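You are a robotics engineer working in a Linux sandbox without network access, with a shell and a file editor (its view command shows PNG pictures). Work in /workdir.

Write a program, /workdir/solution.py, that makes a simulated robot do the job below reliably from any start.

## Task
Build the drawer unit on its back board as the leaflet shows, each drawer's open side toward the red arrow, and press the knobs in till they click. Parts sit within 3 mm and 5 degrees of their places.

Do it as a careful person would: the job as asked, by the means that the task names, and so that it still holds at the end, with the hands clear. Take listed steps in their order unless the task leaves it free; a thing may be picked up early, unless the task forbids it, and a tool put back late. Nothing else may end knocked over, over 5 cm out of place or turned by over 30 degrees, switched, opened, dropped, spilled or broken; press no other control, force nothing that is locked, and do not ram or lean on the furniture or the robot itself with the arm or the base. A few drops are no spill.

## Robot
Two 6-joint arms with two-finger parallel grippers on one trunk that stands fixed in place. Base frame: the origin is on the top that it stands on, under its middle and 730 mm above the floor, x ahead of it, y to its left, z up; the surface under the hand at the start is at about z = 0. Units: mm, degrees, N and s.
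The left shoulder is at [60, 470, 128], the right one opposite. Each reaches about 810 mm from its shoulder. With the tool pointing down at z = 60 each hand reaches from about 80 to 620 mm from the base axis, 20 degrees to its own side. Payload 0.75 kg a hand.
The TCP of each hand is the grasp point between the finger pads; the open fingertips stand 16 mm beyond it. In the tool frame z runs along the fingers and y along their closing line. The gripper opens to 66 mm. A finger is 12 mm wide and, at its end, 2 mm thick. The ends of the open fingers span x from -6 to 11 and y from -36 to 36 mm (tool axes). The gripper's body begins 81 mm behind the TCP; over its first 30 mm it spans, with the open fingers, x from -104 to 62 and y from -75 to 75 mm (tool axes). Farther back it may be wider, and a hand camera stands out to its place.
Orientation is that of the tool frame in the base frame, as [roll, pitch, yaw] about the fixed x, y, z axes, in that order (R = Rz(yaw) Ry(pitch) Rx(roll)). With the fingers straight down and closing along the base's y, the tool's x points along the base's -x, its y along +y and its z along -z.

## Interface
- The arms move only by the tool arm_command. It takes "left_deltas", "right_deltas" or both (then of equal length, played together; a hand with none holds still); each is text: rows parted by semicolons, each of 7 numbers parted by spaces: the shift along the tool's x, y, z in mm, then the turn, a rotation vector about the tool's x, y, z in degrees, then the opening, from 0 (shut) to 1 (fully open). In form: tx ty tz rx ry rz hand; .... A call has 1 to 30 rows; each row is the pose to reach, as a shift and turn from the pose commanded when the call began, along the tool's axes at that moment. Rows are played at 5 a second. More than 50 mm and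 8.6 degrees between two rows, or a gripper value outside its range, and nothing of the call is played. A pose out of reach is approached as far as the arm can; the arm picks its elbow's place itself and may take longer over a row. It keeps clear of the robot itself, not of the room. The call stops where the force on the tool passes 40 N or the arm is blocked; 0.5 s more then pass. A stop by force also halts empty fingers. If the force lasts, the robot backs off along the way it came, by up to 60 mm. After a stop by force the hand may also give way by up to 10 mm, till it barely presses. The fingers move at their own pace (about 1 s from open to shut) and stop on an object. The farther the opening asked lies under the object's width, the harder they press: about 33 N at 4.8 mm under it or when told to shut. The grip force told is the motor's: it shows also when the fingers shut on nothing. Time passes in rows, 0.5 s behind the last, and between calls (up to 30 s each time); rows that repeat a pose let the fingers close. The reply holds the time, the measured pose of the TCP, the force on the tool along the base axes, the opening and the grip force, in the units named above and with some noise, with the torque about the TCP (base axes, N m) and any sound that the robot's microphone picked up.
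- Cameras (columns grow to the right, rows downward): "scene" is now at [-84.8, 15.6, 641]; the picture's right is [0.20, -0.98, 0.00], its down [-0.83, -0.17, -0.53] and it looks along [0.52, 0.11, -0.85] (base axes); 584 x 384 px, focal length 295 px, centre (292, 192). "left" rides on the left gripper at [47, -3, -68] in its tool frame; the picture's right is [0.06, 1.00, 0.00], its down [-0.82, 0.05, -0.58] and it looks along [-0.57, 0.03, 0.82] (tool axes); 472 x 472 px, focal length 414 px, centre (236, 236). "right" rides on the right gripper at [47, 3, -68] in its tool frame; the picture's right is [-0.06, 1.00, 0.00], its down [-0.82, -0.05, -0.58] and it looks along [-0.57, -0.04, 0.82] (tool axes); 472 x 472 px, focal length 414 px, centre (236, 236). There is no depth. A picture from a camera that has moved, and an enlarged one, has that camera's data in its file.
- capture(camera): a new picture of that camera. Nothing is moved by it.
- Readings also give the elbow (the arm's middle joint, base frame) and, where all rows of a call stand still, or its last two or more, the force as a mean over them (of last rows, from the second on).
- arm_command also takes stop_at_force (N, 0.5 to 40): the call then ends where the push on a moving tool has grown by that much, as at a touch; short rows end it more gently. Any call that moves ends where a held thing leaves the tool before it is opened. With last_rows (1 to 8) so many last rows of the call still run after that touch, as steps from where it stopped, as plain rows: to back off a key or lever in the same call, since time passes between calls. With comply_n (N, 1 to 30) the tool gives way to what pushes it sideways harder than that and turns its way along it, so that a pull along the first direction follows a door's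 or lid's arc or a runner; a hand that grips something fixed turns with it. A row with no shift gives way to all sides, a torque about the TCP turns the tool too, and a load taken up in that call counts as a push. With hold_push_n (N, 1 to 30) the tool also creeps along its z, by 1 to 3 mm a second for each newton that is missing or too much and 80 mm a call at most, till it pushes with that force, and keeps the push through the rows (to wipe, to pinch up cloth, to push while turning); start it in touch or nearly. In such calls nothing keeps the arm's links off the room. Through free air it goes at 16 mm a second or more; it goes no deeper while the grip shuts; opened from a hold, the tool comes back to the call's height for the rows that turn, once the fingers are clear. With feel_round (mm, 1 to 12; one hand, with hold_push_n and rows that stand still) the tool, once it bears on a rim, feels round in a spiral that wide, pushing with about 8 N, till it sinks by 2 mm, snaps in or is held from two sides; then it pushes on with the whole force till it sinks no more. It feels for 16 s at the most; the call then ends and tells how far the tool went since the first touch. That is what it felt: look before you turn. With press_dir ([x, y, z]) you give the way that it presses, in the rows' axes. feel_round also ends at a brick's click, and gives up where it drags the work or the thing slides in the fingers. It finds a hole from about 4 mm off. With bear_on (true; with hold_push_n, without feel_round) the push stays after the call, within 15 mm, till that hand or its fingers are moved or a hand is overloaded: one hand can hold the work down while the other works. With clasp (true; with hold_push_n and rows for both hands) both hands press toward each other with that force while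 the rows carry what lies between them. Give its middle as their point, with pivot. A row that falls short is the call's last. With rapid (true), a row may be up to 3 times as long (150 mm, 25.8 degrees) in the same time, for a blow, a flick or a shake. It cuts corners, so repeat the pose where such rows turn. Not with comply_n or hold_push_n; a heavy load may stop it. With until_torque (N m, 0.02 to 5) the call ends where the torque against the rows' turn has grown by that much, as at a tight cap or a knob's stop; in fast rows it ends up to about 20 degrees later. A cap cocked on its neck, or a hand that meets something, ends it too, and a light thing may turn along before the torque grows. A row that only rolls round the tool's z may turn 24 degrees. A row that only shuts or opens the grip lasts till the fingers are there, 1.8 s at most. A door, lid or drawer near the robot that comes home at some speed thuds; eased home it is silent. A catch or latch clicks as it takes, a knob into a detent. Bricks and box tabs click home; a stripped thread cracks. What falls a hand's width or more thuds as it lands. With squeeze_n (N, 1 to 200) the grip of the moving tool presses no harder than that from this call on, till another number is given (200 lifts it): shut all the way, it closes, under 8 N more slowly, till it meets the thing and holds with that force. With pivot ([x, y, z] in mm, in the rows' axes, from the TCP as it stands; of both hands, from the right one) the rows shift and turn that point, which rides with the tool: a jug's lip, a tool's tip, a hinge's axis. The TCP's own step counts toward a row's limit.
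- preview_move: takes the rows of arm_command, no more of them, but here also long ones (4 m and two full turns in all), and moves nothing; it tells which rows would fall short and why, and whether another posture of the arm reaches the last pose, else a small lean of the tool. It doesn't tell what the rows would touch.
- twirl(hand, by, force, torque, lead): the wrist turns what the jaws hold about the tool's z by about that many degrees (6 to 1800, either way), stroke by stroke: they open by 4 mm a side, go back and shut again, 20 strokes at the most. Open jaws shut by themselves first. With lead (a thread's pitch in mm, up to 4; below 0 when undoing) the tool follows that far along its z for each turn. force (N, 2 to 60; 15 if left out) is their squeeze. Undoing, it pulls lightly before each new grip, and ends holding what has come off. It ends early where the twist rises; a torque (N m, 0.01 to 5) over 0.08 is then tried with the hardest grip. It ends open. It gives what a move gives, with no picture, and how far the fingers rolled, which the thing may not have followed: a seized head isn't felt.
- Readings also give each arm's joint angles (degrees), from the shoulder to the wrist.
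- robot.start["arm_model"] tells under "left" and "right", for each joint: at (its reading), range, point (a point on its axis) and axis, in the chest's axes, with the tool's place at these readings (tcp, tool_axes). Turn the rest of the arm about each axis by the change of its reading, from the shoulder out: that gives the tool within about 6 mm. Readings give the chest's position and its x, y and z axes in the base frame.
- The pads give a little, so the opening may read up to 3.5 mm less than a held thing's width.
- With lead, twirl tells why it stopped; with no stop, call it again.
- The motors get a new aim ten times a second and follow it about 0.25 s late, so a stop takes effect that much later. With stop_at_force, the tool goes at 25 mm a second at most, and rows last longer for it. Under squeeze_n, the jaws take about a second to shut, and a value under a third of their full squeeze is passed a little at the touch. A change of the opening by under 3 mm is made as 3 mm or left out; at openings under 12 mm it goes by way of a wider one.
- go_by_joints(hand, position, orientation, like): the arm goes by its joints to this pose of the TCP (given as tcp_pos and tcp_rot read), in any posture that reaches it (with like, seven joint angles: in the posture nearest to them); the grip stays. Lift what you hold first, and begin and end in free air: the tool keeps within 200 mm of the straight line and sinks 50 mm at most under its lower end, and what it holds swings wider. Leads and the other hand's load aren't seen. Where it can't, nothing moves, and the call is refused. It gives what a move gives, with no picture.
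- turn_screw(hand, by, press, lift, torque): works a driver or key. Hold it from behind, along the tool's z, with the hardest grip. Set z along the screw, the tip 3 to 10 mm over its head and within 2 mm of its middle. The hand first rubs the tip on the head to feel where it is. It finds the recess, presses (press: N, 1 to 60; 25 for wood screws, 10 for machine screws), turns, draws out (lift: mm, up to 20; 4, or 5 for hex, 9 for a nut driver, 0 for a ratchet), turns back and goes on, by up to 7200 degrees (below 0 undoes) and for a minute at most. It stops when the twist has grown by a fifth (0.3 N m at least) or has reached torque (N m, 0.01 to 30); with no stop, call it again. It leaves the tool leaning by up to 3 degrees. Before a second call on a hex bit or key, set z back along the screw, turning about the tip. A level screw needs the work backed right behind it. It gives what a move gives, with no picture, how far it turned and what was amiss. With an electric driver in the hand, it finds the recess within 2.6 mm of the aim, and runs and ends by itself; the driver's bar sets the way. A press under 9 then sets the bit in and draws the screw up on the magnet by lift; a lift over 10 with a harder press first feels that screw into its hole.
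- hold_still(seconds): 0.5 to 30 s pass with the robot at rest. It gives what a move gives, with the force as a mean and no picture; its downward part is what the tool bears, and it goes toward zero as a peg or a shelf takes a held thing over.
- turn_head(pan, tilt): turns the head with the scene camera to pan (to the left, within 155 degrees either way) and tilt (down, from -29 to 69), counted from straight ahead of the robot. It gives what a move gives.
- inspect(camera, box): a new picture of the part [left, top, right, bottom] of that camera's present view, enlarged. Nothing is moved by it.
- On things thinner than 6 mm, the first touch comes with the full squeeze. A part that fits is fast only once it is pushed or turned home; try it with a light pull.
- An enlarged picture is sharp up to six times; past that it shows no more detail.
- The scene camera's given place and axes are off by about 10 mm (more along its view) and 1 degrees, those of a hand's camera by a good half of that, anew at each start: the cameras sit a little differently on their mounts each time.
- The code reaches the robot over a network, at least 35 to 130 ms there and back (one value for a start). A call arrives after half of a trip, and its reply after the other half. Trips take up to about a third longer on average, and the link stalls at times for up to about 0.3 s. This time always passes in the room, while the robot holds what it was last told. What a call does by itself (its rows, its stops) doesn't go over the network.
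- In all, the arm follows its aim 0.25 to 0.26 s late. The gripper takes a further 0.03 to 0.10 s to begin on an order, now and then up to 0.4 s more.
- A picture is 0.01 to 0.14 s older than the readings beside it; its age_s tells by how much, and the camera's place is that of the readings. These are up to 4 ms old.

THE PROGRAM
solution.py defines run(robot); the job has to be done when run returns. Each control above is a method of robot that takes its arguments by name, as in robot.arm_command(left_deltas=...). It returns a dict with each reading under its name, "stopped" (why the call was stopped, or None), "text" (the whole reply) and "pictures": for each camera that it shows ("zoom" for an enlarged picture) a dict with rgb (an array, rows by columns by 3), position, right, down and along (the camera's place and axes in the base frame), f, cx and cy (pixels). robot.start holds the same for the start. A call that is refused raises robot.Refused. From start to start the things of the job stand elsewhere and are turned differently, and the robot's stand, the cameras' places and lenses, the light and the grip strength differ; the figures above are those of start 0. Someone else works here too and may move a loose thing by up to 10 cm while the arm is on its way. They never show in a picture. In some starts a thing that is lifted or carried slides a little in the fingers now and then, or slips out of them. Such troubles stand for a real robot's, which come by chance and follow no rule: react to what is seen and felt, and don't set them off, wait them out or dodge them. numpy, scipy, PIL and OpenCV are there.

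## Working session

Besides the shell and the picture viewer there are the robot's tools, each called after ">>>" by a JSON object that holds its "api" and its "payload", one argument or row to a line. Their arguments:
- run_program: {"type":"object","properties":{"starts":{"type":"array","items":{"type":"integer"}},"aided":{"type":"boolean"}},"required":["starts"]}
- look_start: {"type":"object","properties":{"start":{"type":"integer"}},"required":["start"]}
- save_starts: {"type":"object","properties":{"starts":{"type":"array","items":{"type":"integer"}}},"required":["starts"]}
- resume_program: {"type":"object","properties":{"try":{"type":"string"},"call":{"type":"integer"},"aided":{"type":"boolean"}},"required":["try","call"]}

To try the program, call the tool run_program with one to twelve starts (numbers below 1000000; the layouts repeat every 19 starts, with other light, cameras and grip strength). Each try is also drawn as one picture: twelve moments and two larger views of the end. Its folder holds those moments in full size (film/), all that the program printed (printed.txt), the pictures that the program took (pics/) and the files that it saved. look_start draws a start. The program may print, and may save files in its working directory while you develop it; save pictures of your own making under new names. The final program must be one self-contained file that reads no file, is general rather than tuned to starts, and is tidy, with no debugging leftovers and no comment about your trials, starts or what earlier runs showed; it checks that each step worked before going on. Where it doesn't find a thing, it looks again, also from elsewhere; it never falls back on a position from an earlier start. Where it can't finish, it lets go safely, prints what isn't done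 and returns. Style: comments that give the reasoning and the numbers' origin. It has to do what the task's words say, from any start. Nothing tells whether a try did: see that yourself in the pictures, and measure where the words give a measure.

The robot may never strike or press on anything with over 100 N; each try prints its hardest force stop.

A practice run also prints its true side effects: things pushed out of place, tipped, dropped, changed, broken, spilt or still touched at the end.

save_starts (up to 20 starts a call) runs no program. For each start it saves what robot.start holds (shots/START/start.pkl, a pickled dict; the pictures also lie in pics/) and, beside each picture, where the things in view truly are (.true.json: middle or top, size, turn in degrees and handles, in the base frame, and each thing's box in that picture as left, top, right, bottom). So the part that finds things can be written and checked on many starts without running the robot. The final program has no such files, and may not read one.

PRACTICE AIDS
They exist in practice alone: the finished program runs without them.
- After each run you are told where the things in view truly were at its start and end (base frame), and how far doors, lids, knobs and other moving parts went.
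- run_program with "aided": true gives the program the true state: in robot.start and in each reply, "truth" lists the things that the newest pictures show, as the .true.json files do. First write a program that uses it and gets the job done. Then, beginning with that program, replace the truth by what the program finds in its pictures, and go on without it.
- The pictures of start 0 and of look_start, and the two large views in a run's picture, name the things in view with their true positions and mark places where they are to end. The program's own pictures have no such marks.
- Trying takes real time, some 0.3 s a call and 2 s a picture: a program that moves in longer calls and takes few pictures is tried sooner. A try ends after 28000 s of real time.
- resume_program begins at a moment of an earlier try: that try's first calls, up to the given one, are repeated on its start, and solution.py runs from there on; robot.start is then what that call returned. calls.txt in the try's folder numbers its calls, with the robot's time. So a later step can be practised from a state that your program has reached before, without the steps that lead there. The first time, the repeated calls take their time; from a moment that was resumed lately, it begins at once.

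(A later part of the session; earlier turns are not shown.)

```bash
cd /workdir && cat src/a_geom.py src/b_shapes.py src/c_vision.py
```

```text
from collections import Counter, namedtuple
from functools import lru_cache
from itertools import product

import numpy as np
import cv2
from scipy.ndimage import gaussian_filter1d
from scipy.optimize import least_squares
from scipy.spatial.transform import Rotation

# ---------------------------------------------------------------- poses
# A pose is a 4 x 4 matrix; lengths are in mm, angles in degrees.


def pose(position=(0, 0, 0), rotation=np.eye(3)):
    T = np.eye(4)
    T[:3, :3], T[:3, 3] = rotation, position
    return T


def shift(x=0.0, y=0.0, z=0.0):
    return pose((x, y, z))


def turn(x=0.0, y=0.0, z=0.0):
    """The pose of a rotation vector."""
    return pose(rotation=cv2.Rodrigues(np.radians([x, y, z]))[0])


def inv(T):
    return pose(-T[:3, :3].T @ T[:3, 3], T[:3, :3].T)


def apply(T, points):
    return np.asarray(points, float) @ T[:3, :3].T + T[:3, 3]


def to_step(T):
    """Shift and rotation vector of a pose, as six numbers."""
    return np.r_[T[:3, 3], Rotation.from_matrix(T[:3, :3]).as_rotvec(degrees=True)]


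def from_step(step):
    return shift(*step[:3]) @ turn(*step[3:])


def unit(v):
    v = np.asarray(v, float)
    return v / np.maximum(np.linalg.norm(v, axis=-1, keepdims=True), 1e-12)


def wrap(angle):
    return (angle + 180.0) % 360.0 - 180.0


def heading(T):
    return np.degrees(np.arctan2(T[1, 0], T[0, 0]))


def lean(T):
    """How far the z axis of a pose stands off the vertical."""
    return np.degrees(np.arccos(np.clip(T[2, 2], -1, 1)))


def flat(x, y, yaw, z=0.0):
    return shift(x, y, z) @ turn(z=yaw)


DOWN = turn(y=180)      # the tool pointing down, its camera looking along the base's x


# ---------------------------------------------------------------- the kit's shapes
class Shape:
    """The edges that a camera can see of a thing, and boxes that stand for its bulk."""

    def __init__(self):
        self.samples = np.zeros((0, 13))    # point, direction, the two faces' normals, rounding (-1: smooth)
        self.boxes = []

    def edge(self, a, b, first, second, rounding=0.0, margin=1.2, spacing=1.5):
        a, b = np.array(a, float), np.array(b, float)
        length = np.linalg.norm(b - a)
        margin = min(margin, 0.35 * length)
        along = np.linspace(margin, length - margin, max(5, int(length / spacing)))
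        rest = np.r_[unit(b - a), first, second, rounding]
        rows = np.c_[a + along[:, None] * rest[:3], np.tile(rest, (len(along), 1))]
        self.samples = np.r_[self.samples, rows]
        return self

    def prism(self, outline, low, high, frame=np.eye(4), rounding=0.0):
        """The edges of an anticlockwise outline, drawn out along the frame's z."""
        corners = np.array(outline, float)
        sides = unit(np.roll(corners, -1, 0) - corners)
        normals = np.c_[sides[:, 1], -sides[:, 0], 0 * sides[:, 0]] @ frame[:3, :3].T
        for i, (a, b) in enumerate(zip(corners, np.roll(corners, -1, 0))):
            for z, up in ((low, -1), (high, 1)):
                self.edge(apply(frame, [*a, z]), apply(frame, [*b, z]), normals[i], up * frame[:3, 2], rounding)
            if sides[i - 1, 0] * sides[i, 1] > sides[i - 1, 1] * sides[i, 0]:       # an outer corner
                self.edge(apply(frame, [*a, low]), apply(frame, [*a, high]), normals[i - 1], normals[i], rounding)
        return self

    def mark(self, outline, z):
        """A figure that is painted on a face that looks up."""
        for a, b in zip(outline, outline[1:] + outline[:1]):
            self.edge([*a, z], [*b, z], UP, UP, margin=0.8, spacing=1.0)
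        return self

    def ring(self, x, y, z, radius, count=24):
        angles = np.radians(np.arange(count) * 360 / count)
        out, zero = np.c_[np.cos(angles), np.sin(angles), 0 * angles], np.zeros((count, 1))
        rows = np.c_[[x, y, z] + radius * out, np.cross(UP, out), zero + UP, zero + UP, zero]
        self.samples = np.r_[self.samples, rows]
        return self

    def lathe(self, profile, count=36):
        """A body turned about z from (radius, z) corners. Its lengthwise edges count only as outlines."""
        corners = np.array(profile, float)
        sides = unit(np.diff(corners, axis=0))
        normals = np.r_[[-UP], np.c_[sides[:, 1], 0 * sides[:, 1], -sides[:, 0]], [UP]]
        points = np.c_[corners[:, 0], 0 * corners[:, 0], corners[:, 1]]
        section, before, after = Shape(), turn(z=-180 / count), turn(z=180 / count)
        for k, point in enumerate(points):
            if k and sides[k - 1, 1] > 0:
                section.edge(points[k - 1], point, apply(before, normals[k]), apply(after, normals[k]), -1, 0.5, 0.8)
            if np.cross(normals[k + 1], normals[k])[1] > 0:     # an outer corner
                section.samples = np.r_[section.samples, [[*point, 0, 1, 0, *normals[k], *normals[k + 1], 0]]]
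        for k in range(count):
            turned = apply(turn(z=k * 360 / count), section.samples[:, :12].reshape(-1, 3)).reshape(-1, 12)
            self.samples = np.r_[self.samples, np.c_[turned, section.samples[:, 12]]]
        return self

    def box(self, low, high):
        self.boxes.append(np.sort(np.array([low, high], float), axis=0))
        return self

    def block(self, x, y, low, high):
        return self.prism(rectangle(x, y), low, high, rounding=0.6).box([-x, -y, low], [x, y, high])

    def add(self, shape, T=np.eye(4)):
        """Takes in a shape that stands square to this one."""
        directions = (shape.samples[:, 3:12].reshape(-1, 3) @ T[:3, :3].T).reshape(-1, 9)
        self.samples = np.r_[self.samples, np.c_[apply(T, shape.samples[:, :3]), directions, shape.samples[:, 12]]]
        for box in shape.boxes:
            self.box(*apply(T, box))
        return self

    @lru_cache(maxsize=None)
    def corners(self):
        return np.array([[box[i, 0], box[j, 1], box[k, 2]] for box in self.boxes for i, j, k in np.ndindex(2, 2, 2)])

    @lru_cache(maxsize=None)
    def cloud(self, spacing=12.0):
        """Points all over the boxes' faces."""
        points = []
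        for low, high in self.boxes:
            counts = np.ceil((high - low) / spacing).astype(int)
            grid = np.indices(counts + 1).reshape(3, -1).T / counts
            points.append(low + (high - low) * grid[((grid == 0) | (grid == 1)).any(1)])
        return np.concatenate(points)


def rectangle(x, y, middle=(0, 0)):
    return [(middle[0] + i * x, middle[1] + j * y) for i, j in ((-1, -1), (1, -1), (1, 1), (-1, 1))]


UP = np.array([0.0, 0.0, 1.0])

# All sizes were measured on the kit's parts in enlarged pictures. The unit's frame lies on the back
# board's upper face, in the middle between the grooves: x along the cross boards, y toward the arrow.
BACK_THICK, GROOVE_DEPTH, WALL_TOP = 18.0, 8.0, 75.0
SIDE_X, CROSS_Y, DIVIDER_X = 99.0, 57.0, 32.0
PLAY = 0.25             # on each side of a board in its groove


def back_board_shape():
    shape = Shape().prism(rectangle(115, 92.5, (0, 12.5)), -BACK_THICK, 0, rounding=0.6)
    inner, outer, end = SIDE_X - 6 - PLAY, SIDE_X + 6 + PLAY, 71 + PLAY
    near, far = CROSS_Y - 6 - PLAY, CROSS_Y + 6 + PLAY
    for s in (1, -1):
        shape.edge([s * outer, -end, 0], [s * outer, end, 0], UP, [-s, 0, 0])
        shape.edge([s * inner, -near, 0], [s * inner, near, 0], UP, [s, 0, 0])
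        shape.edge([-inner, s * near, 0], [inner, s * near, 0], UP, [0, s, 0])
        shape.edge([-inner, s * far, 0], [inner, s * far, 0], UP, [0, -s, 0])
        for t in (1, -1):
            shape.edge([s * inner, t * end, 0], [s * outer, t * end, 0], UP, [0, -t, 0])
            shape.edge([s * inner, t * far, 0], [s * inner, t * end, 0], UP, [s, 0, 0])
        shape.box([s * outer, -80, -GROOVE_DEPTH], [s * 115, 105, 0])
        shape.box([-inner, s * far, -GROOVE_DEPTH], [inner, s * end, 0])
    shape.box([-115, end, -GROOVE_DEPTH], [115, 105, 0]).box([-115, -80, -GROOVE_DEPTH], [115, -end, 0])
    shape.box([-inner, -near, -GROOVE_DEPTH], [inner, near, 0])
    shape.box([-115, -80, -BACK_THICK], [115, 105, -GROOVE_DEPTH])
    return shape.mark([(-17.3, 76.5), (17.3, 76.5), (0, 97.7)], 0)


# A board's frame lies in the middle of its lower edge: x along it, z up, its grooves on the side of +y.
def grooved_shape(length, grooves):
    outline = [(-length / 2, -6), (length / 2, -6), (length / 2, 6)]
    for middle, width in sorted(grooves, reverse=True):
        a, b = middle + width / 2 + PLAY, middle - width / 2 - PLAY
        outline += [(a, 6), (a, 2.25), (b, 2.25), (b, 6)]
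    shape = Shape().prism(outline + [(-length / 2, 6)], 0, 83, rounding=0.6)
    ends = [p[0] for p in outline[2:] if p[1] == 6] + [-length / 2]
    for a, b in zip(ends[::2], ends[1::2]):
        shape.box([a, 2.25, 0], [b, 6, 83])
    return shape.box([-length / 2, -6, 0], [length / 2, 2.25, 83])


def divider_shape(length, slots, from_top):
    """A 6 mm board with slots through half its height."""
    half, lower, upper, shape = length / 2, [], [], Shape()
    cuts = [x + s * (3 + PLAY) for x in slots for s in (-1, 1)]
    for a, b in zip(cuts[::2], cuts[1::2]):
        if from_top:
            upper = [(b, 75), (b, 37.25), (a, 37.25), (a, 75)] + upper
        else:
            lower += [(a, 0), (a, 37.75), (b, 37.75), (b, 0)]
    for a, b in zip([-half] + cuts[1::2], cuts[::2] + [half]):
        shape.box([a, -3, 0], [b, 3, 75])
    shape.box([-half, -3, 0 if from_top else 37.75], [half, 3, 37.25 if from_top else 75])
    outline = [(-half, 0)] + lower + [(half, 0), (half, 75)] + upper + [(-half, 75)]
    return shape.prism(outline, -3, 3, turn(x=90), rounding=0.6)


BACK_BOARD = back_board_shape()
SIDE_BOARD = grooved_shape(142, [(-CROSS_Y, 12), (0, 6), (CROSS_Y, 12)])
CROSS_BOARD = grooved_shape(193, [(-DIVIDER_X, 6), (DIVIDER_X, 6)])
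LONG_DIVIDER = divider_shape(193, [-DIVIDER_X, DIVIDER_X], True)
SHORT_DIVIDER = divider_shape(109, [0], False)

# The rack holds the boards upright, 8 mm above the table and 41 mm apart.
RACK_ORDER = [("short divider", SHORT_DIVIDER)] * 2 + [("long divider", LONG_DIVIDER)] \
    + [("cross board", CROSS_BOARD)] * 2 + [("side board", SIDE_BOARD)] * 2
RACK_PLACES = [flat(41 * (k - 3), 0, -90, 8) for k in range(7)]
RACK = Shape()
for (_, board), place in zip(RACK_ORDER, RACK_PLACES):
    RACK.add(board, place)
RAIL_TOP = 26.0
RAILS = Shape().box([-148, -45, 0], [148, -25, RAIL_TOP]).box([-148, 25, 0], [148, 45, RAIL_TOP])

# A drawer stands on its back, with its front up; its label and its open side lie toward +y.
FRONT_LOW, FRONT_TOP, HOLE_Y = 75.5, 88.5, -5.0
DRAWER_FRONT = Shape().mark(rectangle(30.3, 25.3), FRONT_TOP).mark(rectangle(16.5, 4.05, (0, 16.65)), FRONT_TOP) \
    .ring(0, HOLE_Y, FRONT_TOP, 5.1)
DRAWER = Shape().block(28.5, 23.5, 0, FRONT_LOW).block(30.5, 25.5, FRONT_LOW, FRONT_TOP) \
    .mark(rectangle(16.5, 4.05, (0, 16.65)), FRONT_TOP).ring(0, HOLE_Y, FRONT_TOP, 5.1) \
    .add(Shape().mark(rectangle(23.5, 35.25, (0, -40.25)), 23.5), turn(x=-90))        # the rim of its 5 mm walls

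# A knob's frame lies at the tip of its 8 mm peg, z toward its head.
PEG, KNOB_TOP, KNOB_RADIUS = 8.0, 26.0, 9.0
KNOB = Shape().lathe([(3, 0), (4, 1), (4, 8), (6, 8), (5, 14), (8, 14), (9, 15), (9, 24), (7, 26)]) \
    .box([-6.3, -6.3, 15], [6.3, 6.3, 25]).box([-8.3, -3.4, 15], [8.3, 3.4, 25]).box([-3.4, -8.3, 15], [3.4, 8.3, 25]) \
    .box([-2.8, -2.8, 1], [2.8, 2.8, 15])
LYING = shift(z=KNOB_RADIUS) @ turn(y=-90) @ shift(z=-13)       # a knob on its side, its peg toward +x
KNOB_ABOUT_NECK = Shape().add(KNOB, shift(z=-15))

# In N, from the volumes of the wood and the brass.
WEIGHTS = {"side board": 0.65, "cross board": 0.85, "long divider": 0.4, "short divider": 0.2, "drawer": 0.6, "knob": 0.3}

# What stands about: the knobs' strip, the tray of the kit next door, the leaflet and the cameras' pole.
STRIP = Shape().block(145, 16, 0, 17)
for k in range(6):
    STRIP.ring(50 * k - 125, 0, 17, 5.2)
TRAY = Shape().block(130, 55, 0, 23).box([-120, -45, 23], [120, 45, 42])
LEAFLET_LEAN = turn(y=30)
LEAFLET = Shape().prism(rectangle(0.5, 211, (0.5, 0)), 0, 305).box([0, -211, 0], [1, 211, 305])
POLE = Shape().box([-48, -48, 0], [48, 48, 20])
for z in range(0, 400, 80):         # it leans back to the head's axis, 160 mm behind its foot
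    POLE.box([-45 - 0.27 * z, -25, z], [25 - 0.27 * z, 25, z + 80])


class Thing:
    def __init__(self, name, shape, T, colour=None, fallen=False):
        self.name, self.shape, self.T, self.colour, self.fallen = name, shape, T, colour, fallen

    @property
    def corners(self):
        return apply(self.T, self.shape.corners())


# ---------------------------------------------------------------- fitting shapes to pictures
class View:
    """A picture and the pose of its camera (x to the right, y down, z along the view)."""

    def __init__(self, picture, T=None):
        self.rgb = np.ascontiguousarray(picture["rgb"][..., :3]).astype(np.float32)
        self.size = np.array(self.rgb.shape[1::-1])
        self.f, self.centre = picture["f"], np.array([picture["cx"], picture["cy"]])
        u, _, vt = np.linalg.svd(np.c_[picture["right"], picture["down"], picture["along"]])
        self.given = pose(picture["position"], u @ vt)
        self.T = self.given if T is None else T
        self.maps, self.heed = {}, 1.0      # heed: the pixels in which a search may use edges

    def pixels(self, local):
        return local[..., :2] / np.maximum(local[..., 2:], 1.0) * self.f + self.centre

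    def project(self, points):
        return self.pixels(apply(inv(self.T), points))

    def on_level(self, pixel, z):
        """The point at height z that a pixel shows."""
        ray = self.T[:3, :3] @ np.r_[(np.asarray(pixel) - self.centre) / self.f, 1]
        return self.T[:3, 3] + ray * (z - self.T[2, 3]) / ray[2]

    def shows(self, pixels, margin=0.0):
        return ((pixels > margin) & (pixels < self.size - margin)).all(-1)

    def colours(self, pixels):
        at = (np.atleast_2d(pixels).reshape(-1, np.shape(pixels)[-2] if np.ndim(pixels) > 1 else 1, 2) - 0.5)
        at = at.astype(np.float32)
        found = cv2.remap(self.rgb, at[..., 0], at[..., 1], cv2.INTER_CUBIC, borderMode=cv2.BORDER_REPLICATE)
        return found.reshape(np.shape(pixels)[:-1] + (3,))

    def edge_maps(self, blur):
        """For 12 directions: near 1 on an edge across that direction, falling off within `blur` pixels."""
        if blur not in self.maps:
            smooth = cv2.GaussianBlur(self.rgb, (0, 0), 0.8)
            gx, gy = (cv2.Sobel(smooth, cv2.CV_32F, i, 1 - i) / 8 for i in (1, 0))
            xx, xy, yy = (gx * gx).sum(2), (gx * gy).sum(2), (gy * gy).sum(2)
            strength, angle = np.sqrt(xx + yy), 0.5 * np.arctan2(2 * xy, xx - yy)
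            strength = np.clip((strength - 3) / 12, 0, 1) * self.heed       # grain stays under 3 levels a pixel
            maps = [strength * np.cos(angle - k * np.pi / 12) ** 16 for k in range(12)]
            self.maps[blur] = np.array([cv2.GaussianBlur(m.astype(np.float32), (0, 0), blur) for m in maps])
        return self.maps[blur]


def shrunk(picture, f):
    """The picture, scaled down if its focal length is over f."""
    scale = min(1.0, f / picture["f"])
    rgb = cv2.resize(np.ascontiguousarray(picture["rgb"]), None, fx=scale, fy=scale, interpolation=cv2.INTER_AREA)
    return dict(picture, rgb=rgb, **{key: picture[key] * scale for key in ("f", "cx", "cy")})


def hidden(points, eye, things):
    """Which of the points lie behind a box of the things, as seen from the eye."""
    behind = np.zeros(len(points), bool)
    for thing in things:
        local = inv(thing.T)
        start = apply(local, points)
        step = apply(local, eye) - start
        step[abs(step) < 1e-9] = 1e-9
        boxes = np.reshape(thing.shape.boxes, (-1, 2, 1, 3))
        a, b = (boxes[:, 0] - start) / step, (boxes[:, 1] - start) / step
        behind |= (np.maximum(np.minimum(a, b).max(2), 0) < np.minimum(np.maximum(a, b).min(2), 1)).any(0)
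    return behind


def visible_edges(view, camera, shape, T, others=(), spacing=3.0):
    """Points and directions (in the shape's frame) of the edges that the camera sees of a shape at T."""
    relative = inv(camera) @ T
    eye = inv(relative)[:3, 3]
    point, along, first, second, rounding = np.split(shape.samples, [3, 6, 9, 12], axis=1)
    sight = unit(eye - point)
    facing = np.c_[(first * sight).sum(1), (second * sight).sum(1)]
    # A rounded edge shows where the line of sight grazes it, or, between two faces in view, at its middle.
    between = unit(first + second)
    grazing = unit(np.cross(along, sight))
    grazing *= np.sign((grazing * between).sum(1, keepdims=True))
    outline = facing.min(1, keepdims=True) < 0
    seen = point + np.maximum(rounding, 0) * (np.where(outline, grazing, between) - first - second)
    local = apply(relative, seen)
    keep = np.where(rounding < 0, outline & (facing.max(1, keepdims=True) > 0), facing.max(1, keepdims=True) > 0.04)[:, 0]
    keep &= (local[:, 2] > 15) & view.shows(view.pixels(local), 4)
    keep &= np.linalg.norm(np.cross(along, sight), axis=1) > 0.15
    index = np.flatnonzero(keep)
    cells = np.floor(view.pixels(local[index]) / spacing).astype(int)
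    index = index[np.unique(cells[:, 0] * 4096 + cells[:, 1], return_index=True)[1]]
    clear = apply(T, point[index] + 0.15 * between[index] + 0.3 * sight[index])
    index = index[~hidden(clear, camera[:3, 3], [Thing("", shape, T), *others])]
    return seen[index], along[index]


def image_normals(view, relative, points, along):
    pixels = view.pixels(apply(relative, points))
    tangent = unit(view.pixels(apply(relative, points + 0.1 * along)) - pixels)
    return pixels, np.c_[-tangent[:, 1], tangent[:, 0]]


def find_edges(view, pixels, normals, reach):
    """How far along each normal the nearest good edge lies, and its contrast (0 where there is none)."""
    if not len(pixels):
        return np.zeros((2, 0))
    steps, reach = np.arange(-np.ceil(reach.max()) - 2.5, np.ceil(reach.max()) + 2.6, 0.5), reach[:, None]
    line = pixels[:, None] + steps[:, None] * normals[:, None]
    sideways = np.c_[normals[:, 1], -normals[:, 0]][:, None]
    profile = sum(view.colours(line + k * sideways) for k in (-1.2, 0, 1.2)) / 3
    slope = np.linalg.norm(gaussian_filter1d(profile, 1.4, axis=1, order=1), axis=2) * 2
    peak = np.zeros(slope.shape, bool)
    peak[:, 1:-1] = (slope[:, 1:-1] >= slope[:, :-2]) & (slope[:, 1:-1] > slope[:, 2:])
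    merit = np.sqrt(slope) * peak * (abs(steps) <= reach) * np.exp(-0.5 * (steps / reach) ** 2)
    rows, best = np.arange(len(pixels)), np.clip(merit.argmax(1), 1, len(steps) - 2)
    before, top, after = (slope[rows, best + k] for k in (-1, 0, 1))
    offset = steps[best] + 0.25 * (before - after) / np.minimum(before - 2 * top + after, -1e-6)
    return offset, np.where((merit[rows, best] > 0) & (top > 6), top, 0.0)


class Fit:
    """Finds the numbers x that lay shapes on the edges in pictures.

    links: (view, shape, place, others), where place(x) gives the camera's and the shape's pose.
    spread: how far each number is expected to lie from 0.
    """

    def __init__(self, links, spread, reaches=(6, 4, 2.5, 1.5), start=None):
        self.links, self.spread = links, np.array(spread, float)
        self.x = np.zeros(len(spread)) if start is None else np.array(start, float)
        for reach in reaches:
            self.match(reach)
            for _ in range(3):
                self.improve(max(0.35, reach / 4))
        self.match(reaches[-1])
        on_edge = [abs(miss) < 0.8 for miss in np.split(self.misses(self.x), np.cumsum([len(m[0]) for m in self.matches])[:-1])]
        self.hits = np.array([each.sum() for each in on_edge])
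        self.share = self.hits.sum() / max(1, self.expected.sum())
        # To choose between fits: edges found count for a fit, and edges missed against it.
        self.merit = np.concatenate([m[4][each] for m, each in zip(self.matches, on_edge)]).sum() - 0.6 * self.votes

    def match(self, reach):
        self.matches, self.expected, self.votes = [], np.zeros(len(self.links), int), 0.0
        for k, (view, shape, place, others) in enumerate(self.links):
            camera, T = place(self.x)
            points, along = visible_edges(view, camera, shape, T, others)
            pixels, normals = image_normals(view, inv(camera) @ T, points, along)
            # The shapes are true to about a third of a millimetre, which is more than a pixel close to a camera.
            coarse = np.maximum(0.35 * view.f / apply(inv(camera) @ T, points)[:, 2], 1.0)
            offset, contrast = find_edges(view, pixels, normals, np.maximum(reach, 1.5 * coarse))
            # The points of one straight edge share their error, so together they count as 12 at the most.
            lines = np.round(np.c_[9 * along, np.cross(points, along) / 3]) @ 101.0 ** np.arange(6)
            _, line, counts = np.unique(lines, return_inverse=True, return_counts=True)
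            votes, good = 1 / (1 + counts[line] / 12), contrast > 0
            self.expected[k], self.votes = len(points), self.votes + votes.sum()
            self.matches.append((points[good], (pixels + offset[:, None] * normals)[good],
                                 (normals / coarse[:, None])[good], np.minimum(contrast[good] / 25, 1.0), votes[good]))

    def misses(self, x):
        result = []
        for (view, _, place, _), (points, pixels, normals, *_) in zip(self.links, self.matches):
            camera, T = place(x)
            result.append(((view.pixels(apply(inv(camera) @ T, points)) - pixels) * normals).sum(1))
        return np.concatenate(result)

    def improve(self, tolerance):
        miss = self.misses(self.x)
        slopes = np.stack([(self.misses(self.x + 1e-3 * e) - miss) / 1e-3 for e in np.eye(len(self.x))], 1)
        # An edge of good contrast is found to about 0.8 pixels.
        weight = np.concatenate([m[3] * m[4] for m in self.matches]) / (1 + (miss / tolerance) ** 2) / 0.8 ** 2
        self.covariance = np.linalg.inv((slopes.T * weight) @ slopes + np.diag(self.spread ** -2))
        self.x = self.x - self.covariance @ ((slopes.T * weight) @ miss + self.x / self.spread ** 2)


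def edge_scores(view, relatives, points, along, blur):
    """The mean edge strength under a shape's points, for each of many poses in the camera's frame."""
    maps, relatives, scores = view.edge_maps(blur), np.asarray(relatives, np.float32), []
    ends = np.r_[np.c_[points, np.ones(len(points))], np.c_[along, np.zeros(len(points))]].T.astype(np.float32)
    for part in np.array_split(relatives, 1 + len(relatives) // 400):
        (x, dx), (y, dy), (z, dz) = (np.hsplit(part[:, k] @ ends, 2) for k in range(3))
        x, y = x / np.maximum(z, 1), y / np.maximum(z, 1)
        direction = (np.arctan2(dx - x * dz, y * dz - dy) * np.float32(12 / np.pi) + 24.5).astype(np.int32) % 12
        column, row = ((v * np.float32(view.f) + np.float32(c)).astype(np.int32) for v, c in zip((x, y), view.centre))
        inside = (column > 0) & (column < view.size[0]) & (row > 0) & (row < view.size[1])
        scores.append((maps.take((direction * view.size[1] + row) * view.size[0] + column, mode="clip") * inside).mean(1))
    return np.concatenate(scores)


def scan(view, shape, poses, offsets, step):
    """How well a shape falls on edges, for each of some poses with each of many offsets that lie `step` apart."""
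    pixel = np.linalg.norm(poses[0][:3, 3] - view.T[:3, 3]) / view.f
    blur = float(np.clip(round(0.6 * step / pixel), 1, 6))
    scores = np.zeros((len(poses), len(offsets)))
    for k, each in enumerate(poses):
        points, along = visible_edges(view, view.T, shape, each, (), 2 * blur)
        relatives = np.tile(inv(view.T) @ each, (len(offsets), 1, 1))
        relatives[:, :3, 3] += offsets @ view.T[:3, :3]
        if len(points) and len(offsets):
            scores[k] = edge_scores(view, relatives, points[::1 + len(points) // 90], along[::1 + len(points) // 90], blur)
    return scores


def search(view, shape, T, reach, yaws, step, count=1, apart=40.0):
    """The poses, shifted from T by up to reach along x and y and turned by the yaws, that best fall on edges."""
    offsets = np.mgrid[-reach[0]:reach[0] + 1:step, -reach[1]:reach[1] + 1:step, :1].reshape(3, -1).T
    offsets = offsets[view.shows(view.project(T[:3, 3] + offsets))]
    turned, found = [slid(T, 0, 0, yaw) for yaw in yaws], []
    scores = scan(view, shape, turned, offsets, step)
    while len(found) < count and scores.size and scores.max() > 0:
        k, best = np.unravel_index(scores.argmax(), scores.shape)
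        found.append(shift(*offsets[best]) @ turned[k])
        scores[:, np.linalg.norm(offsets - offsets[best], axis=1) < apart] = 0
    return found


def likeliest(views, thing, poses, others, count=4):
    """Those of many poses near a thing's own that best fall on edges in the views, and that differ by 5 mm or more."""
    poses, scores, found = np.asarray(poses), np.zeros(len(poses)), []
    for view in views:
        points, along = visible_edges(view, view.T, thing.shape, thing.T, others, 6)
        if len(points) > 10:
            sparse = slice(None, None, 1 + len(points) // 150)
            score = edge_scores(view, inv(view.T) @ poses, points[sparse], along[sparse], 4.0)
            scores += (score - score.mean()) / (score.std() + 1e-9)
    corners = poses[:, :3] @ np.insert(thing.shape.corners(), 3, 1, axis=1).T
    while len(found) < count and scores.max() > -np.inf:
        found.append(poses[scores.argmax()])
        scores[abs(corners - corners[scores.argmax()]).max((1, 2)) < 5] = -np.inf
    return found


def slid(T, x, y, yaw):
    """A pose moved over the table, and turned about the vertical through its own origin."""
    return pose(T[:3, 3] + [x, y, 0], (turn(z=yaw) @ T)[:3, :3])


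def settle(view, shape, T, others=(), reaches=(5, 3, 2, 1.5)):
    """Slides a shape over the table onto the edges near it; gives the share of its edges found, and its pose."""
    fit = Fit([(view, shape, lambda x: (view.T, slid(T, *x)), others)], [8, 8, 10], reaches)
    return fit.share * (fit.hits[0] >= 12), slid(T, *fit.x)


def aim_view(view, things, others, reach):
    """The camera poses, up to `reach` pixels off the view's own, from which the things' edges best fall on edges."""
    edges = [visible_edges(view, view.T, t.shape, t.T, [o for o in things + others if o is not t], 8) for t in things]
    points = np.concatenate([apply(t.T, e[0]) for t, e in zip(things, edges)])
    along = np.concatenate([e[1] @ t.T[:3, :3].T for t, e in zip(things, edges)])
    if len(points) < 20:
        return []
    step, sparse = reach / 22, slice(None, None, 1 + len(points) // 200)
    # Turning the camera stands in for shifting it sideways, too; the roll and the distance are off in proportion.
    trials = np.mgrid[-22:23, -22:23, -3:4, -1:2].reshape(4, -1).T
    relatives = np.tile(np.eye(4), (len(trials), 1, 1))
    relatives[:, :3, :3] = Rotation.from_rotvec(trials[:, :3] * [1, 1, 3.5] * step / view.f).as_matrix()
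    relatives[:, 2, 3] = trials[:, 3] * 3 * step
    relatives = relatives @ inv(view.T)
    scores, found = edge_scores(view, relatives, points[sparse], along[sparse], max(2.0, round(0.7 * step))), []
    for _ in range(3):
        found.append(inv(relatives[scores.argmax()]))
        scores[abs(trials - trials[scores.argmax()])[:, :2].max(1) < 3] = 0
    return found


def blobs(mask, least):
    """Middle, area and mask of each patch of a mask."""
    count, labels, stats, middles = cv2.connectedComponentsWithStats(mask.astype(np.uint8))
    return [(middles[i] + 0.5, stats[i, 4], labels == i) for i in range(1, count) if stats[i, 4] >= least]
```

```bash
cd /workdir && cat src/d_arm.py
```

```text
# ---------------------------------------------------------------- one arm
JOINTS = [0, 1, 3, 4, 5, 6]         # of the seven readings, the third never moves
# The joints' servo, measured by comparing commands with readings: degrees of give for each N m, degrees of sag for
# each N m of the arm's own weight, and the degrees by which friction holds a joint back. The shoulder's friction
# grows with its load, and is greater on the way up.
GIVE = np.array([0.3, 0.46, 0.28, 1.1, 0.7, 4.0])
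SAG = np.array([0.0, -0.175, -0.105, -0.7, -0.3, 0.0])
FRICTION = np.array([0.16, 0.51, 0.44, 0.15, 0.23, 0.22])
LOADED_FRICTION = np.array([0.0, 0.08, 0.0, 0.0, 0.0, 0.0])
SKEW = np.array([0.0, -0.2, 0.0, 0.0, 0.0, 0.0])
FULL_OPENING = 66.0
TIP = 16.0                          # the fingertips beyond the TCP
PAD = np.array([4.5, 0.0, TIP])     # the middle of their ends
FRONT_TIP = np.array([9.0, 0.0, TIP])     # their corner on the camera's side
WRIST = (0.0, 0.0, -199.7)          # where the wrist's axes meet, by the arm's model
WAIST_LIMIT = 77.0                  # turned farther inward, preview_move says that an arm would meet the robot's body
FULL_STRETCH = 597.0                # shoulder to wrist: the links' 306 and 300 mm with the elbow still bent by 20 degrees


def finger_shape(opening):
    """The fingers' outlines as the hand's camera sees them, in the tool's frame (triangulated in its pictures)."""
    shape, to_camera = Shape(), unit([1, 0, -1])
    for s in (1, -1):
        def at(x, y, z):
            return [x, s * (y + opening / 2), z]
        shape.edge(at(10, 0, TIP), at(-1.1, -0.1, 15.8), to_camera, to_camera, spacing=0.5)
        shape.edge(at(-1.1, -0.1, 15.8), at(-17.45, 4.5, -30), to_camera, to_camera, spacing=1)
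        shape.edge(at(8.9, 1.44, TIP), at(15.76, 18.03, -20), to_camera, to_camera, spacing=0.6)
    return shape


@lru_cache(maxsize=None)
def hand_shape(opening, camera=False):
    """Boxes round the fingers, which widen toward their roots, and round the gripper's body."""
    shape = Shape()
    for s in (1, -1):
        for z in np.arange(TIP, -60, -6.0):
            back = TIP - z + 6
            shape.box([-1.5 - 0.36 * back, s * (opening / 2 + 0.09 * (back - 6)), z],
                      [10 + 0.2 * back, s * (opening / 2 + min(2 + 0.46 * back, 23)), z - 6])
    if camera:
        shape.box([25, -26, -56], [68, 26, -115])
    return shape.box([-25, -78, -62], [25, 78, -112]).box([-104, -35, -81], [25, 35, -190])


LINK = Shape().box([-34, -34, 0], [34, 34, 300])        # the upper arm and the forearm, with their motors


class Arm:
    """Knows where a hand truly is, and what to command to bring it somewhere."""

    def __init__(self, side, start):
        model, chest = start["arm_model"][side], np.array(start["chest position"])
        self.side = side
        self.zero, self.limits = np.array(model["at"])[JOINTS], np.array(model["range"])[JOINTS]
        self.limits = self.limits + [4.0, -4.0]
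        self.limits[0, 1] = WAIST_LIMIT - 0.8       # commands run ahead of the joint by up to that much
        self.points, self.axes = np.array(model["point"])[JOINTS] + chest, unit(np.array(model["axis"])[JOINTS])
        self.home = pose(model["tcp"] + chest, Rotation.from_matrix(np.array(model["tool_axes"]).T).as_matrix())
        self.offsets = np.zeros(6)          # true joint angles less their readings
        self.base = np.eye(4)               # the robot in the frame of the things, which is the scene camera's reckoning
        self.trim = np.eye(4)               # the same, as the last picture showed it for the place where it was taken
        self.aim, self.command = None, None     # the last command, as joint angles and as the pose that the robot keeps
        self.aim_opening, self.held = FULL_OPENING, None
        self.sightings, self.finger_fits, self.looked = [], [], False
        self.read(start, lost=True)
        self.given_mount = inv(self.reading) @ View(start["pictures"][side]).given
        self.mount = self.given_mount       # the camera in the tool's frame

    def chain(self, q):
        """The tool's pose, and a point and the axis of each joint."""
        R, p, points, axes = np.eye(3), np.zeros(3), [], []
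        for point, axis, angle in zip(self.points, self.axes, np.radians(q - self.zero)):
            points.append(R @ point + p)
            axes.append(R @ axis)
            R = R @ cv2.Rodrigues(axis * angle)[0]
            p = points[-1] - R @ point
        return pose(p, R) @ self.home, np.array(points), np.array(axes)

    def toward(self, q, goal):
        """How the tool moves with the joints (base axes), and how far it is from a goal."""
        T, points, axes = self.chain(q)
        twist = np.degrees(cv2.Rodrigues(goal[:3, :3] @ T[:3, :3].T)[0].ravel())
        return np.r_[np.radians(np.cross(axes, T[:3, 3] - points)).T, axes.T], np.r_[goal[:3, 3] - T[:3, 3], twist]

    def solve(self, goal, q, margin=0.0):
        """The joint readings near q at which the tool is truly at the goal, or None."""
        q, goal = q + self.offsets, inv(self.trim) @ goal
        for _ in range(25):
            slopes, miss = self.toward(q, goal)
            if abs(miss).max() < 0.003:
                q = q - self.offsets
                inside = (q > self.limits[:, 0] + margin).all() and (q < self.limits[:, 1] - margin).all()
                return q if inside else None
            step = np.linalg.solve(slopes.T @ slopes + 1e-5 * np.eye(6), slopes.T @ miss)
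            q = q + step * min(1.0, 25 / abs(step).max())
        return None

    def stretch(self, goal):
        return np.linalg.norm(apply(goal, WRIST) - self.shoulder)

    def waist(self, goal):
        x, y, _ = apply(inv(self.base) @ goal, WRIST) - self.points[1]
        return self.axes[0, 2] * np.degrees(np.arctan2(y, x)) - self.offsets[0]

    def in_range(self, goal):
        """Whether the wrist can be where a tool pose needs it, with a little to spare for corrections."""
        return self.stretch(goal) < FULL_STRETCH - 4 and self.waist(goal) < WAIST_LIMIT - 1.8

    def awkwardness(self, q, goal):
        """0 for an easy posture; it rises toward each limit, so that a hold that is a little off still leaves a way."""
        # The waist turned in, the wrist's roll and bend at their ends, its axes in line, the hand folded onto the shoulder.
        spare = min((WAIST_LIMIT - 1.8 - q[0]) / 4, (168 - abs(q[5])) / 24, (self.limits[4, 1] - 2 - q[4]) / 8,
                    (abs(q[4]) - 12) / 14, (150 - q[2]) / 12)
        return np.inf if spare < 0 else 14 * max(0, 1 - spare) + 0.4 * max(0, self.stretch(goal) - 540)

    def reach(self, goal):
        """Joint readings for a tool pose, with the elbow up and the wrist bent down; None if out of reach."""
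        if self.stretch(goal) > FULL_STRETCH:
            return None
        q = np.array([self.waist(goal), 10, 80, 0, 90, 0])
        q[5] = np.sign(self.axes[5] @ self.home[:3, 2]) * heading(inv(self.chain(q)[0]) @ goal)
        q = self.solve(goal, q, margin=-180)
        return None if q is None else self.solve(goal, np.r_[q[:5], wrap(q[5])])

    def moments(self, q):
        """The N m on each joint from the arm's own weight, and from a newton that hangs in the fingers."""
        T, p, axes = self.chain(q)
        middles = [p[1] + 0.7 * (p[2] - p[1]), (p[2] + p[3]) / 2, (p[3] + p[4]) / 2, p[4], apply(T, [-10, 0, -115]), apply(T, [0, 0, 30])]
        levers = np.triu((np.cross(UP, np.array(middles) - p[:, None]) * axes[:, None]).sum(2), -1) / 1000
        return levers[:, :5] @ [7.7, 3.1, 4.0, 1.1, 5.9], levers[:, 5]      # N, as usual for an arm of this size

    def aim_for(self, q, lead=0.0):
        """The command that brings the joints to q. lead: 1 or -1 for a joint on its way up or down, 0 for one at rest."""
        own, hanging = self.moments(q)
        weight = WEIGHTS[self.held.name] if self.held else 0.0
        return q + SAG * own - GIVE * hanging * weight + SKEW + (FRICTION + LOADED_FRICTION * abs(own)) * lead

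    def read(self, reply, lost=False):
        """Takes in a reply. After a stop the robot's own commanded pose is lost and has to be reckoned anew."""
        key = self.side + "_"
        self.reading = pose(reply[key + "tcp_pos"], Rotation.from_euler("xyz", reply[key + "tcp_rot"], True).as_matrix())
        self.force, self.opening = np.array(reply[key + "contact_force"]), reply[key + "grip_width"]
        # The joints are told to 0.1 degrees only; the tool's position, told to 0.1 mm, refines them.
        q = np.array(reply[key + "joint angles"])[JOINTS]
        slopes, miss = self.toward(q, self.reading)
        self.q = q + np.linalg.solve(slopes.T @ slopes + np.eye(6), slopes.T @ miss)
        # The force told is what the motors strain against, so it shows how far the command lies ahead.
        _, points, axes = self.chain(self.q)
        strain = (axes * (np.cross(points[4] - points, self.force) / 1000 + reply[key + "torque"])).sum(1)
        aim = self.q + SAG * self.moments(self.q)[0] - GIVE * strain
        self.aim, guess = aim if lost else self.aim, self.chain(aim)[0]
        self.guesses = 1 if lost else min(self.guesses + 1, 25)         # a running mean evens out their noise
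        self.command = guess if lost else self.command @ from_step(to_step(inv(self.command) @ guess) / self.guesses)

    def tool_at(self, q):
        return self.trim @ self.chain(q + self.offsets)[0]

    @property
    def tool(self):
        return self.tool_at(self.q)

    @property
    def shoulder(self):
        return apply(self.base, self.points[1])

    def body(self, q, opening, camera=True):
        """The hand, the forearm and the upper arm at some joint readings."""
        T, points, axes = self.chain(q + self.offsets)
        parts = [Thing("hand", hand_shape(round(opening), camera), self.trim @ T)]
        for start, end in ((points[4], points[2]), (points[2], points[1])):
            along = unit(end - start)
            parts.append(Thing("link", LINK, self.trim @ pose(start, np.c_[np.cross(axes[2], along), axes[2], along])))
        return parts

    @property
    def blinds(self):
        """What of the arm may be in a camera's way."""
        return self.body(self.q, self.opening, camera=False)

    @property
    def load(self):
        """The held thing where it is now."""
        return Thing(self.held.name, self.held.shape, self.tool @ self.held.T, self.held.colour)

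    def path(self, goals, q=None, pace=1.0, rows=1):
        """Joint readings, a row apart, along straight lines through the goals; None if out of reach."""
        q = self.q if q is None else q
        here, path = self.tool_at(q), []
        for goal in goals:
            shifting = goal[:3, 3] - here[:3, 3]
            turning = to_step(inv(here) @ goal)[3:]
            # Well inside the 50 mm and 8.6 degrees that a row may take, to leave room for easing in and out.
            count = max(rows, int(np.ceil(max(np.linalg.norm(shifting) / 36, np.linalg.norm(turning) / 6.2) / pace)))
            for k in range(1, count + 1):
                part = k / count - 0.2 * np.sin(2 * np.pi * k / count) / (2 * np.pi)
                last, q = q, self.solve(shift(*(part * shifting)) @ here @ turn(*(part * turning)), q)
                if q is None or abs(q - last).max() > 20:
                    return None
                path.append(q)
            here = goal
        return path

    def swing(self, goal, hump):
        """A path by the joints to the readings `goal`; it begins and ends with the shoulder's lift by `hump` degrees."""
        def along(count):
            parts = np.arange(1, count + 1) / count
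            ways, lifts = (parts - ease * np.sin(2 * np.pi * parts) / (2 * np.pi) for ease in (0.7 if hump else 0.3, 0.3))
            return [self.q + way * (goal - self.q) + hump * np.sin(np.pi * lift) * np.array([0, -1, 0, 0, 1, 0])
                    for way, lift in zip(ways, lifts)]
        trial = along(12)
        return along(max(2, int(np.ceil(13 * max(self.row_share(a, b) for a, b in zip([self.q] + trial, trial))))))

    def row_share(self, a, b):
        """The step between two joint readings, in rows of the largest size allowed."""
        step = to_step(inv(self.chain(a)[0]) @ self.chain(b)[0])
        return max(np.linalg.norm(step[:3]) / 47, np.linalg.norm(step[3:]) / 8.2)

    def pressing_path(self, steps):
        """A path through (tool pose, force, its point, rows): the soft joints are sent as far ahead as gives that force."""
        q, ahead, path = self.q, np.zeros(6), []
        for goal, force, point, rows in steps:
            part = self.path([goal], q, rows=rows)
            if part is None:
                return None
            q = part[-1]
            _, points, axes = self.chain(q + self.offsets)
            before, ahead = ahead, GIVE * (axes * np.cross(apply(inv(self.base), point) - points, force)).sum(1) / 1000
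            path += [each + before + (ahead - before) * (k + 1) / len(part) for k, each in enumerate(part)]
        return path

    def aims(self, path, settle=True):
        """Joint commands for a path: each joint is led by its friction, then left without strain so as not to creep."""
        aims, lead = [], np.zeros(6)
        for before, q in zip([self.q] + path, path):
            lead = np.clip(lead + (q - before) / 0.06, -1, 1)
            aims.append(self.aim_for(q, lead))
        return aims + [aims[-1]] * 3 + [self.aim_for(path[-1])] if settle else aims

    def spaced(self, aims):
        """The same commands, with more between those that lie too far apart for one row."""
        spaced = []
        for last, aim in zip([self.aim] + aims, aims):
            spaced += list(np.linspace(last, aim, 2 + int(self.row_share(last, aim) + (0 if spaced else 0.3)))[1:])
        return spaced

    def rows(self, aims):
        """The text of rows for joint commands; the last of them becomes the commanded pose."""
        poses = [self.chain(aim)[0] for aim in aims]
        steps = [to_step(inv(self.command) @ T) for T in poses]
        self.aim, self.command = aims[-1], poses[-1]
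        return ";".join(" ".join("%.3f" % v for v in [*step, self.aim_opening / FULL_OPENING]) for step in steps)
```

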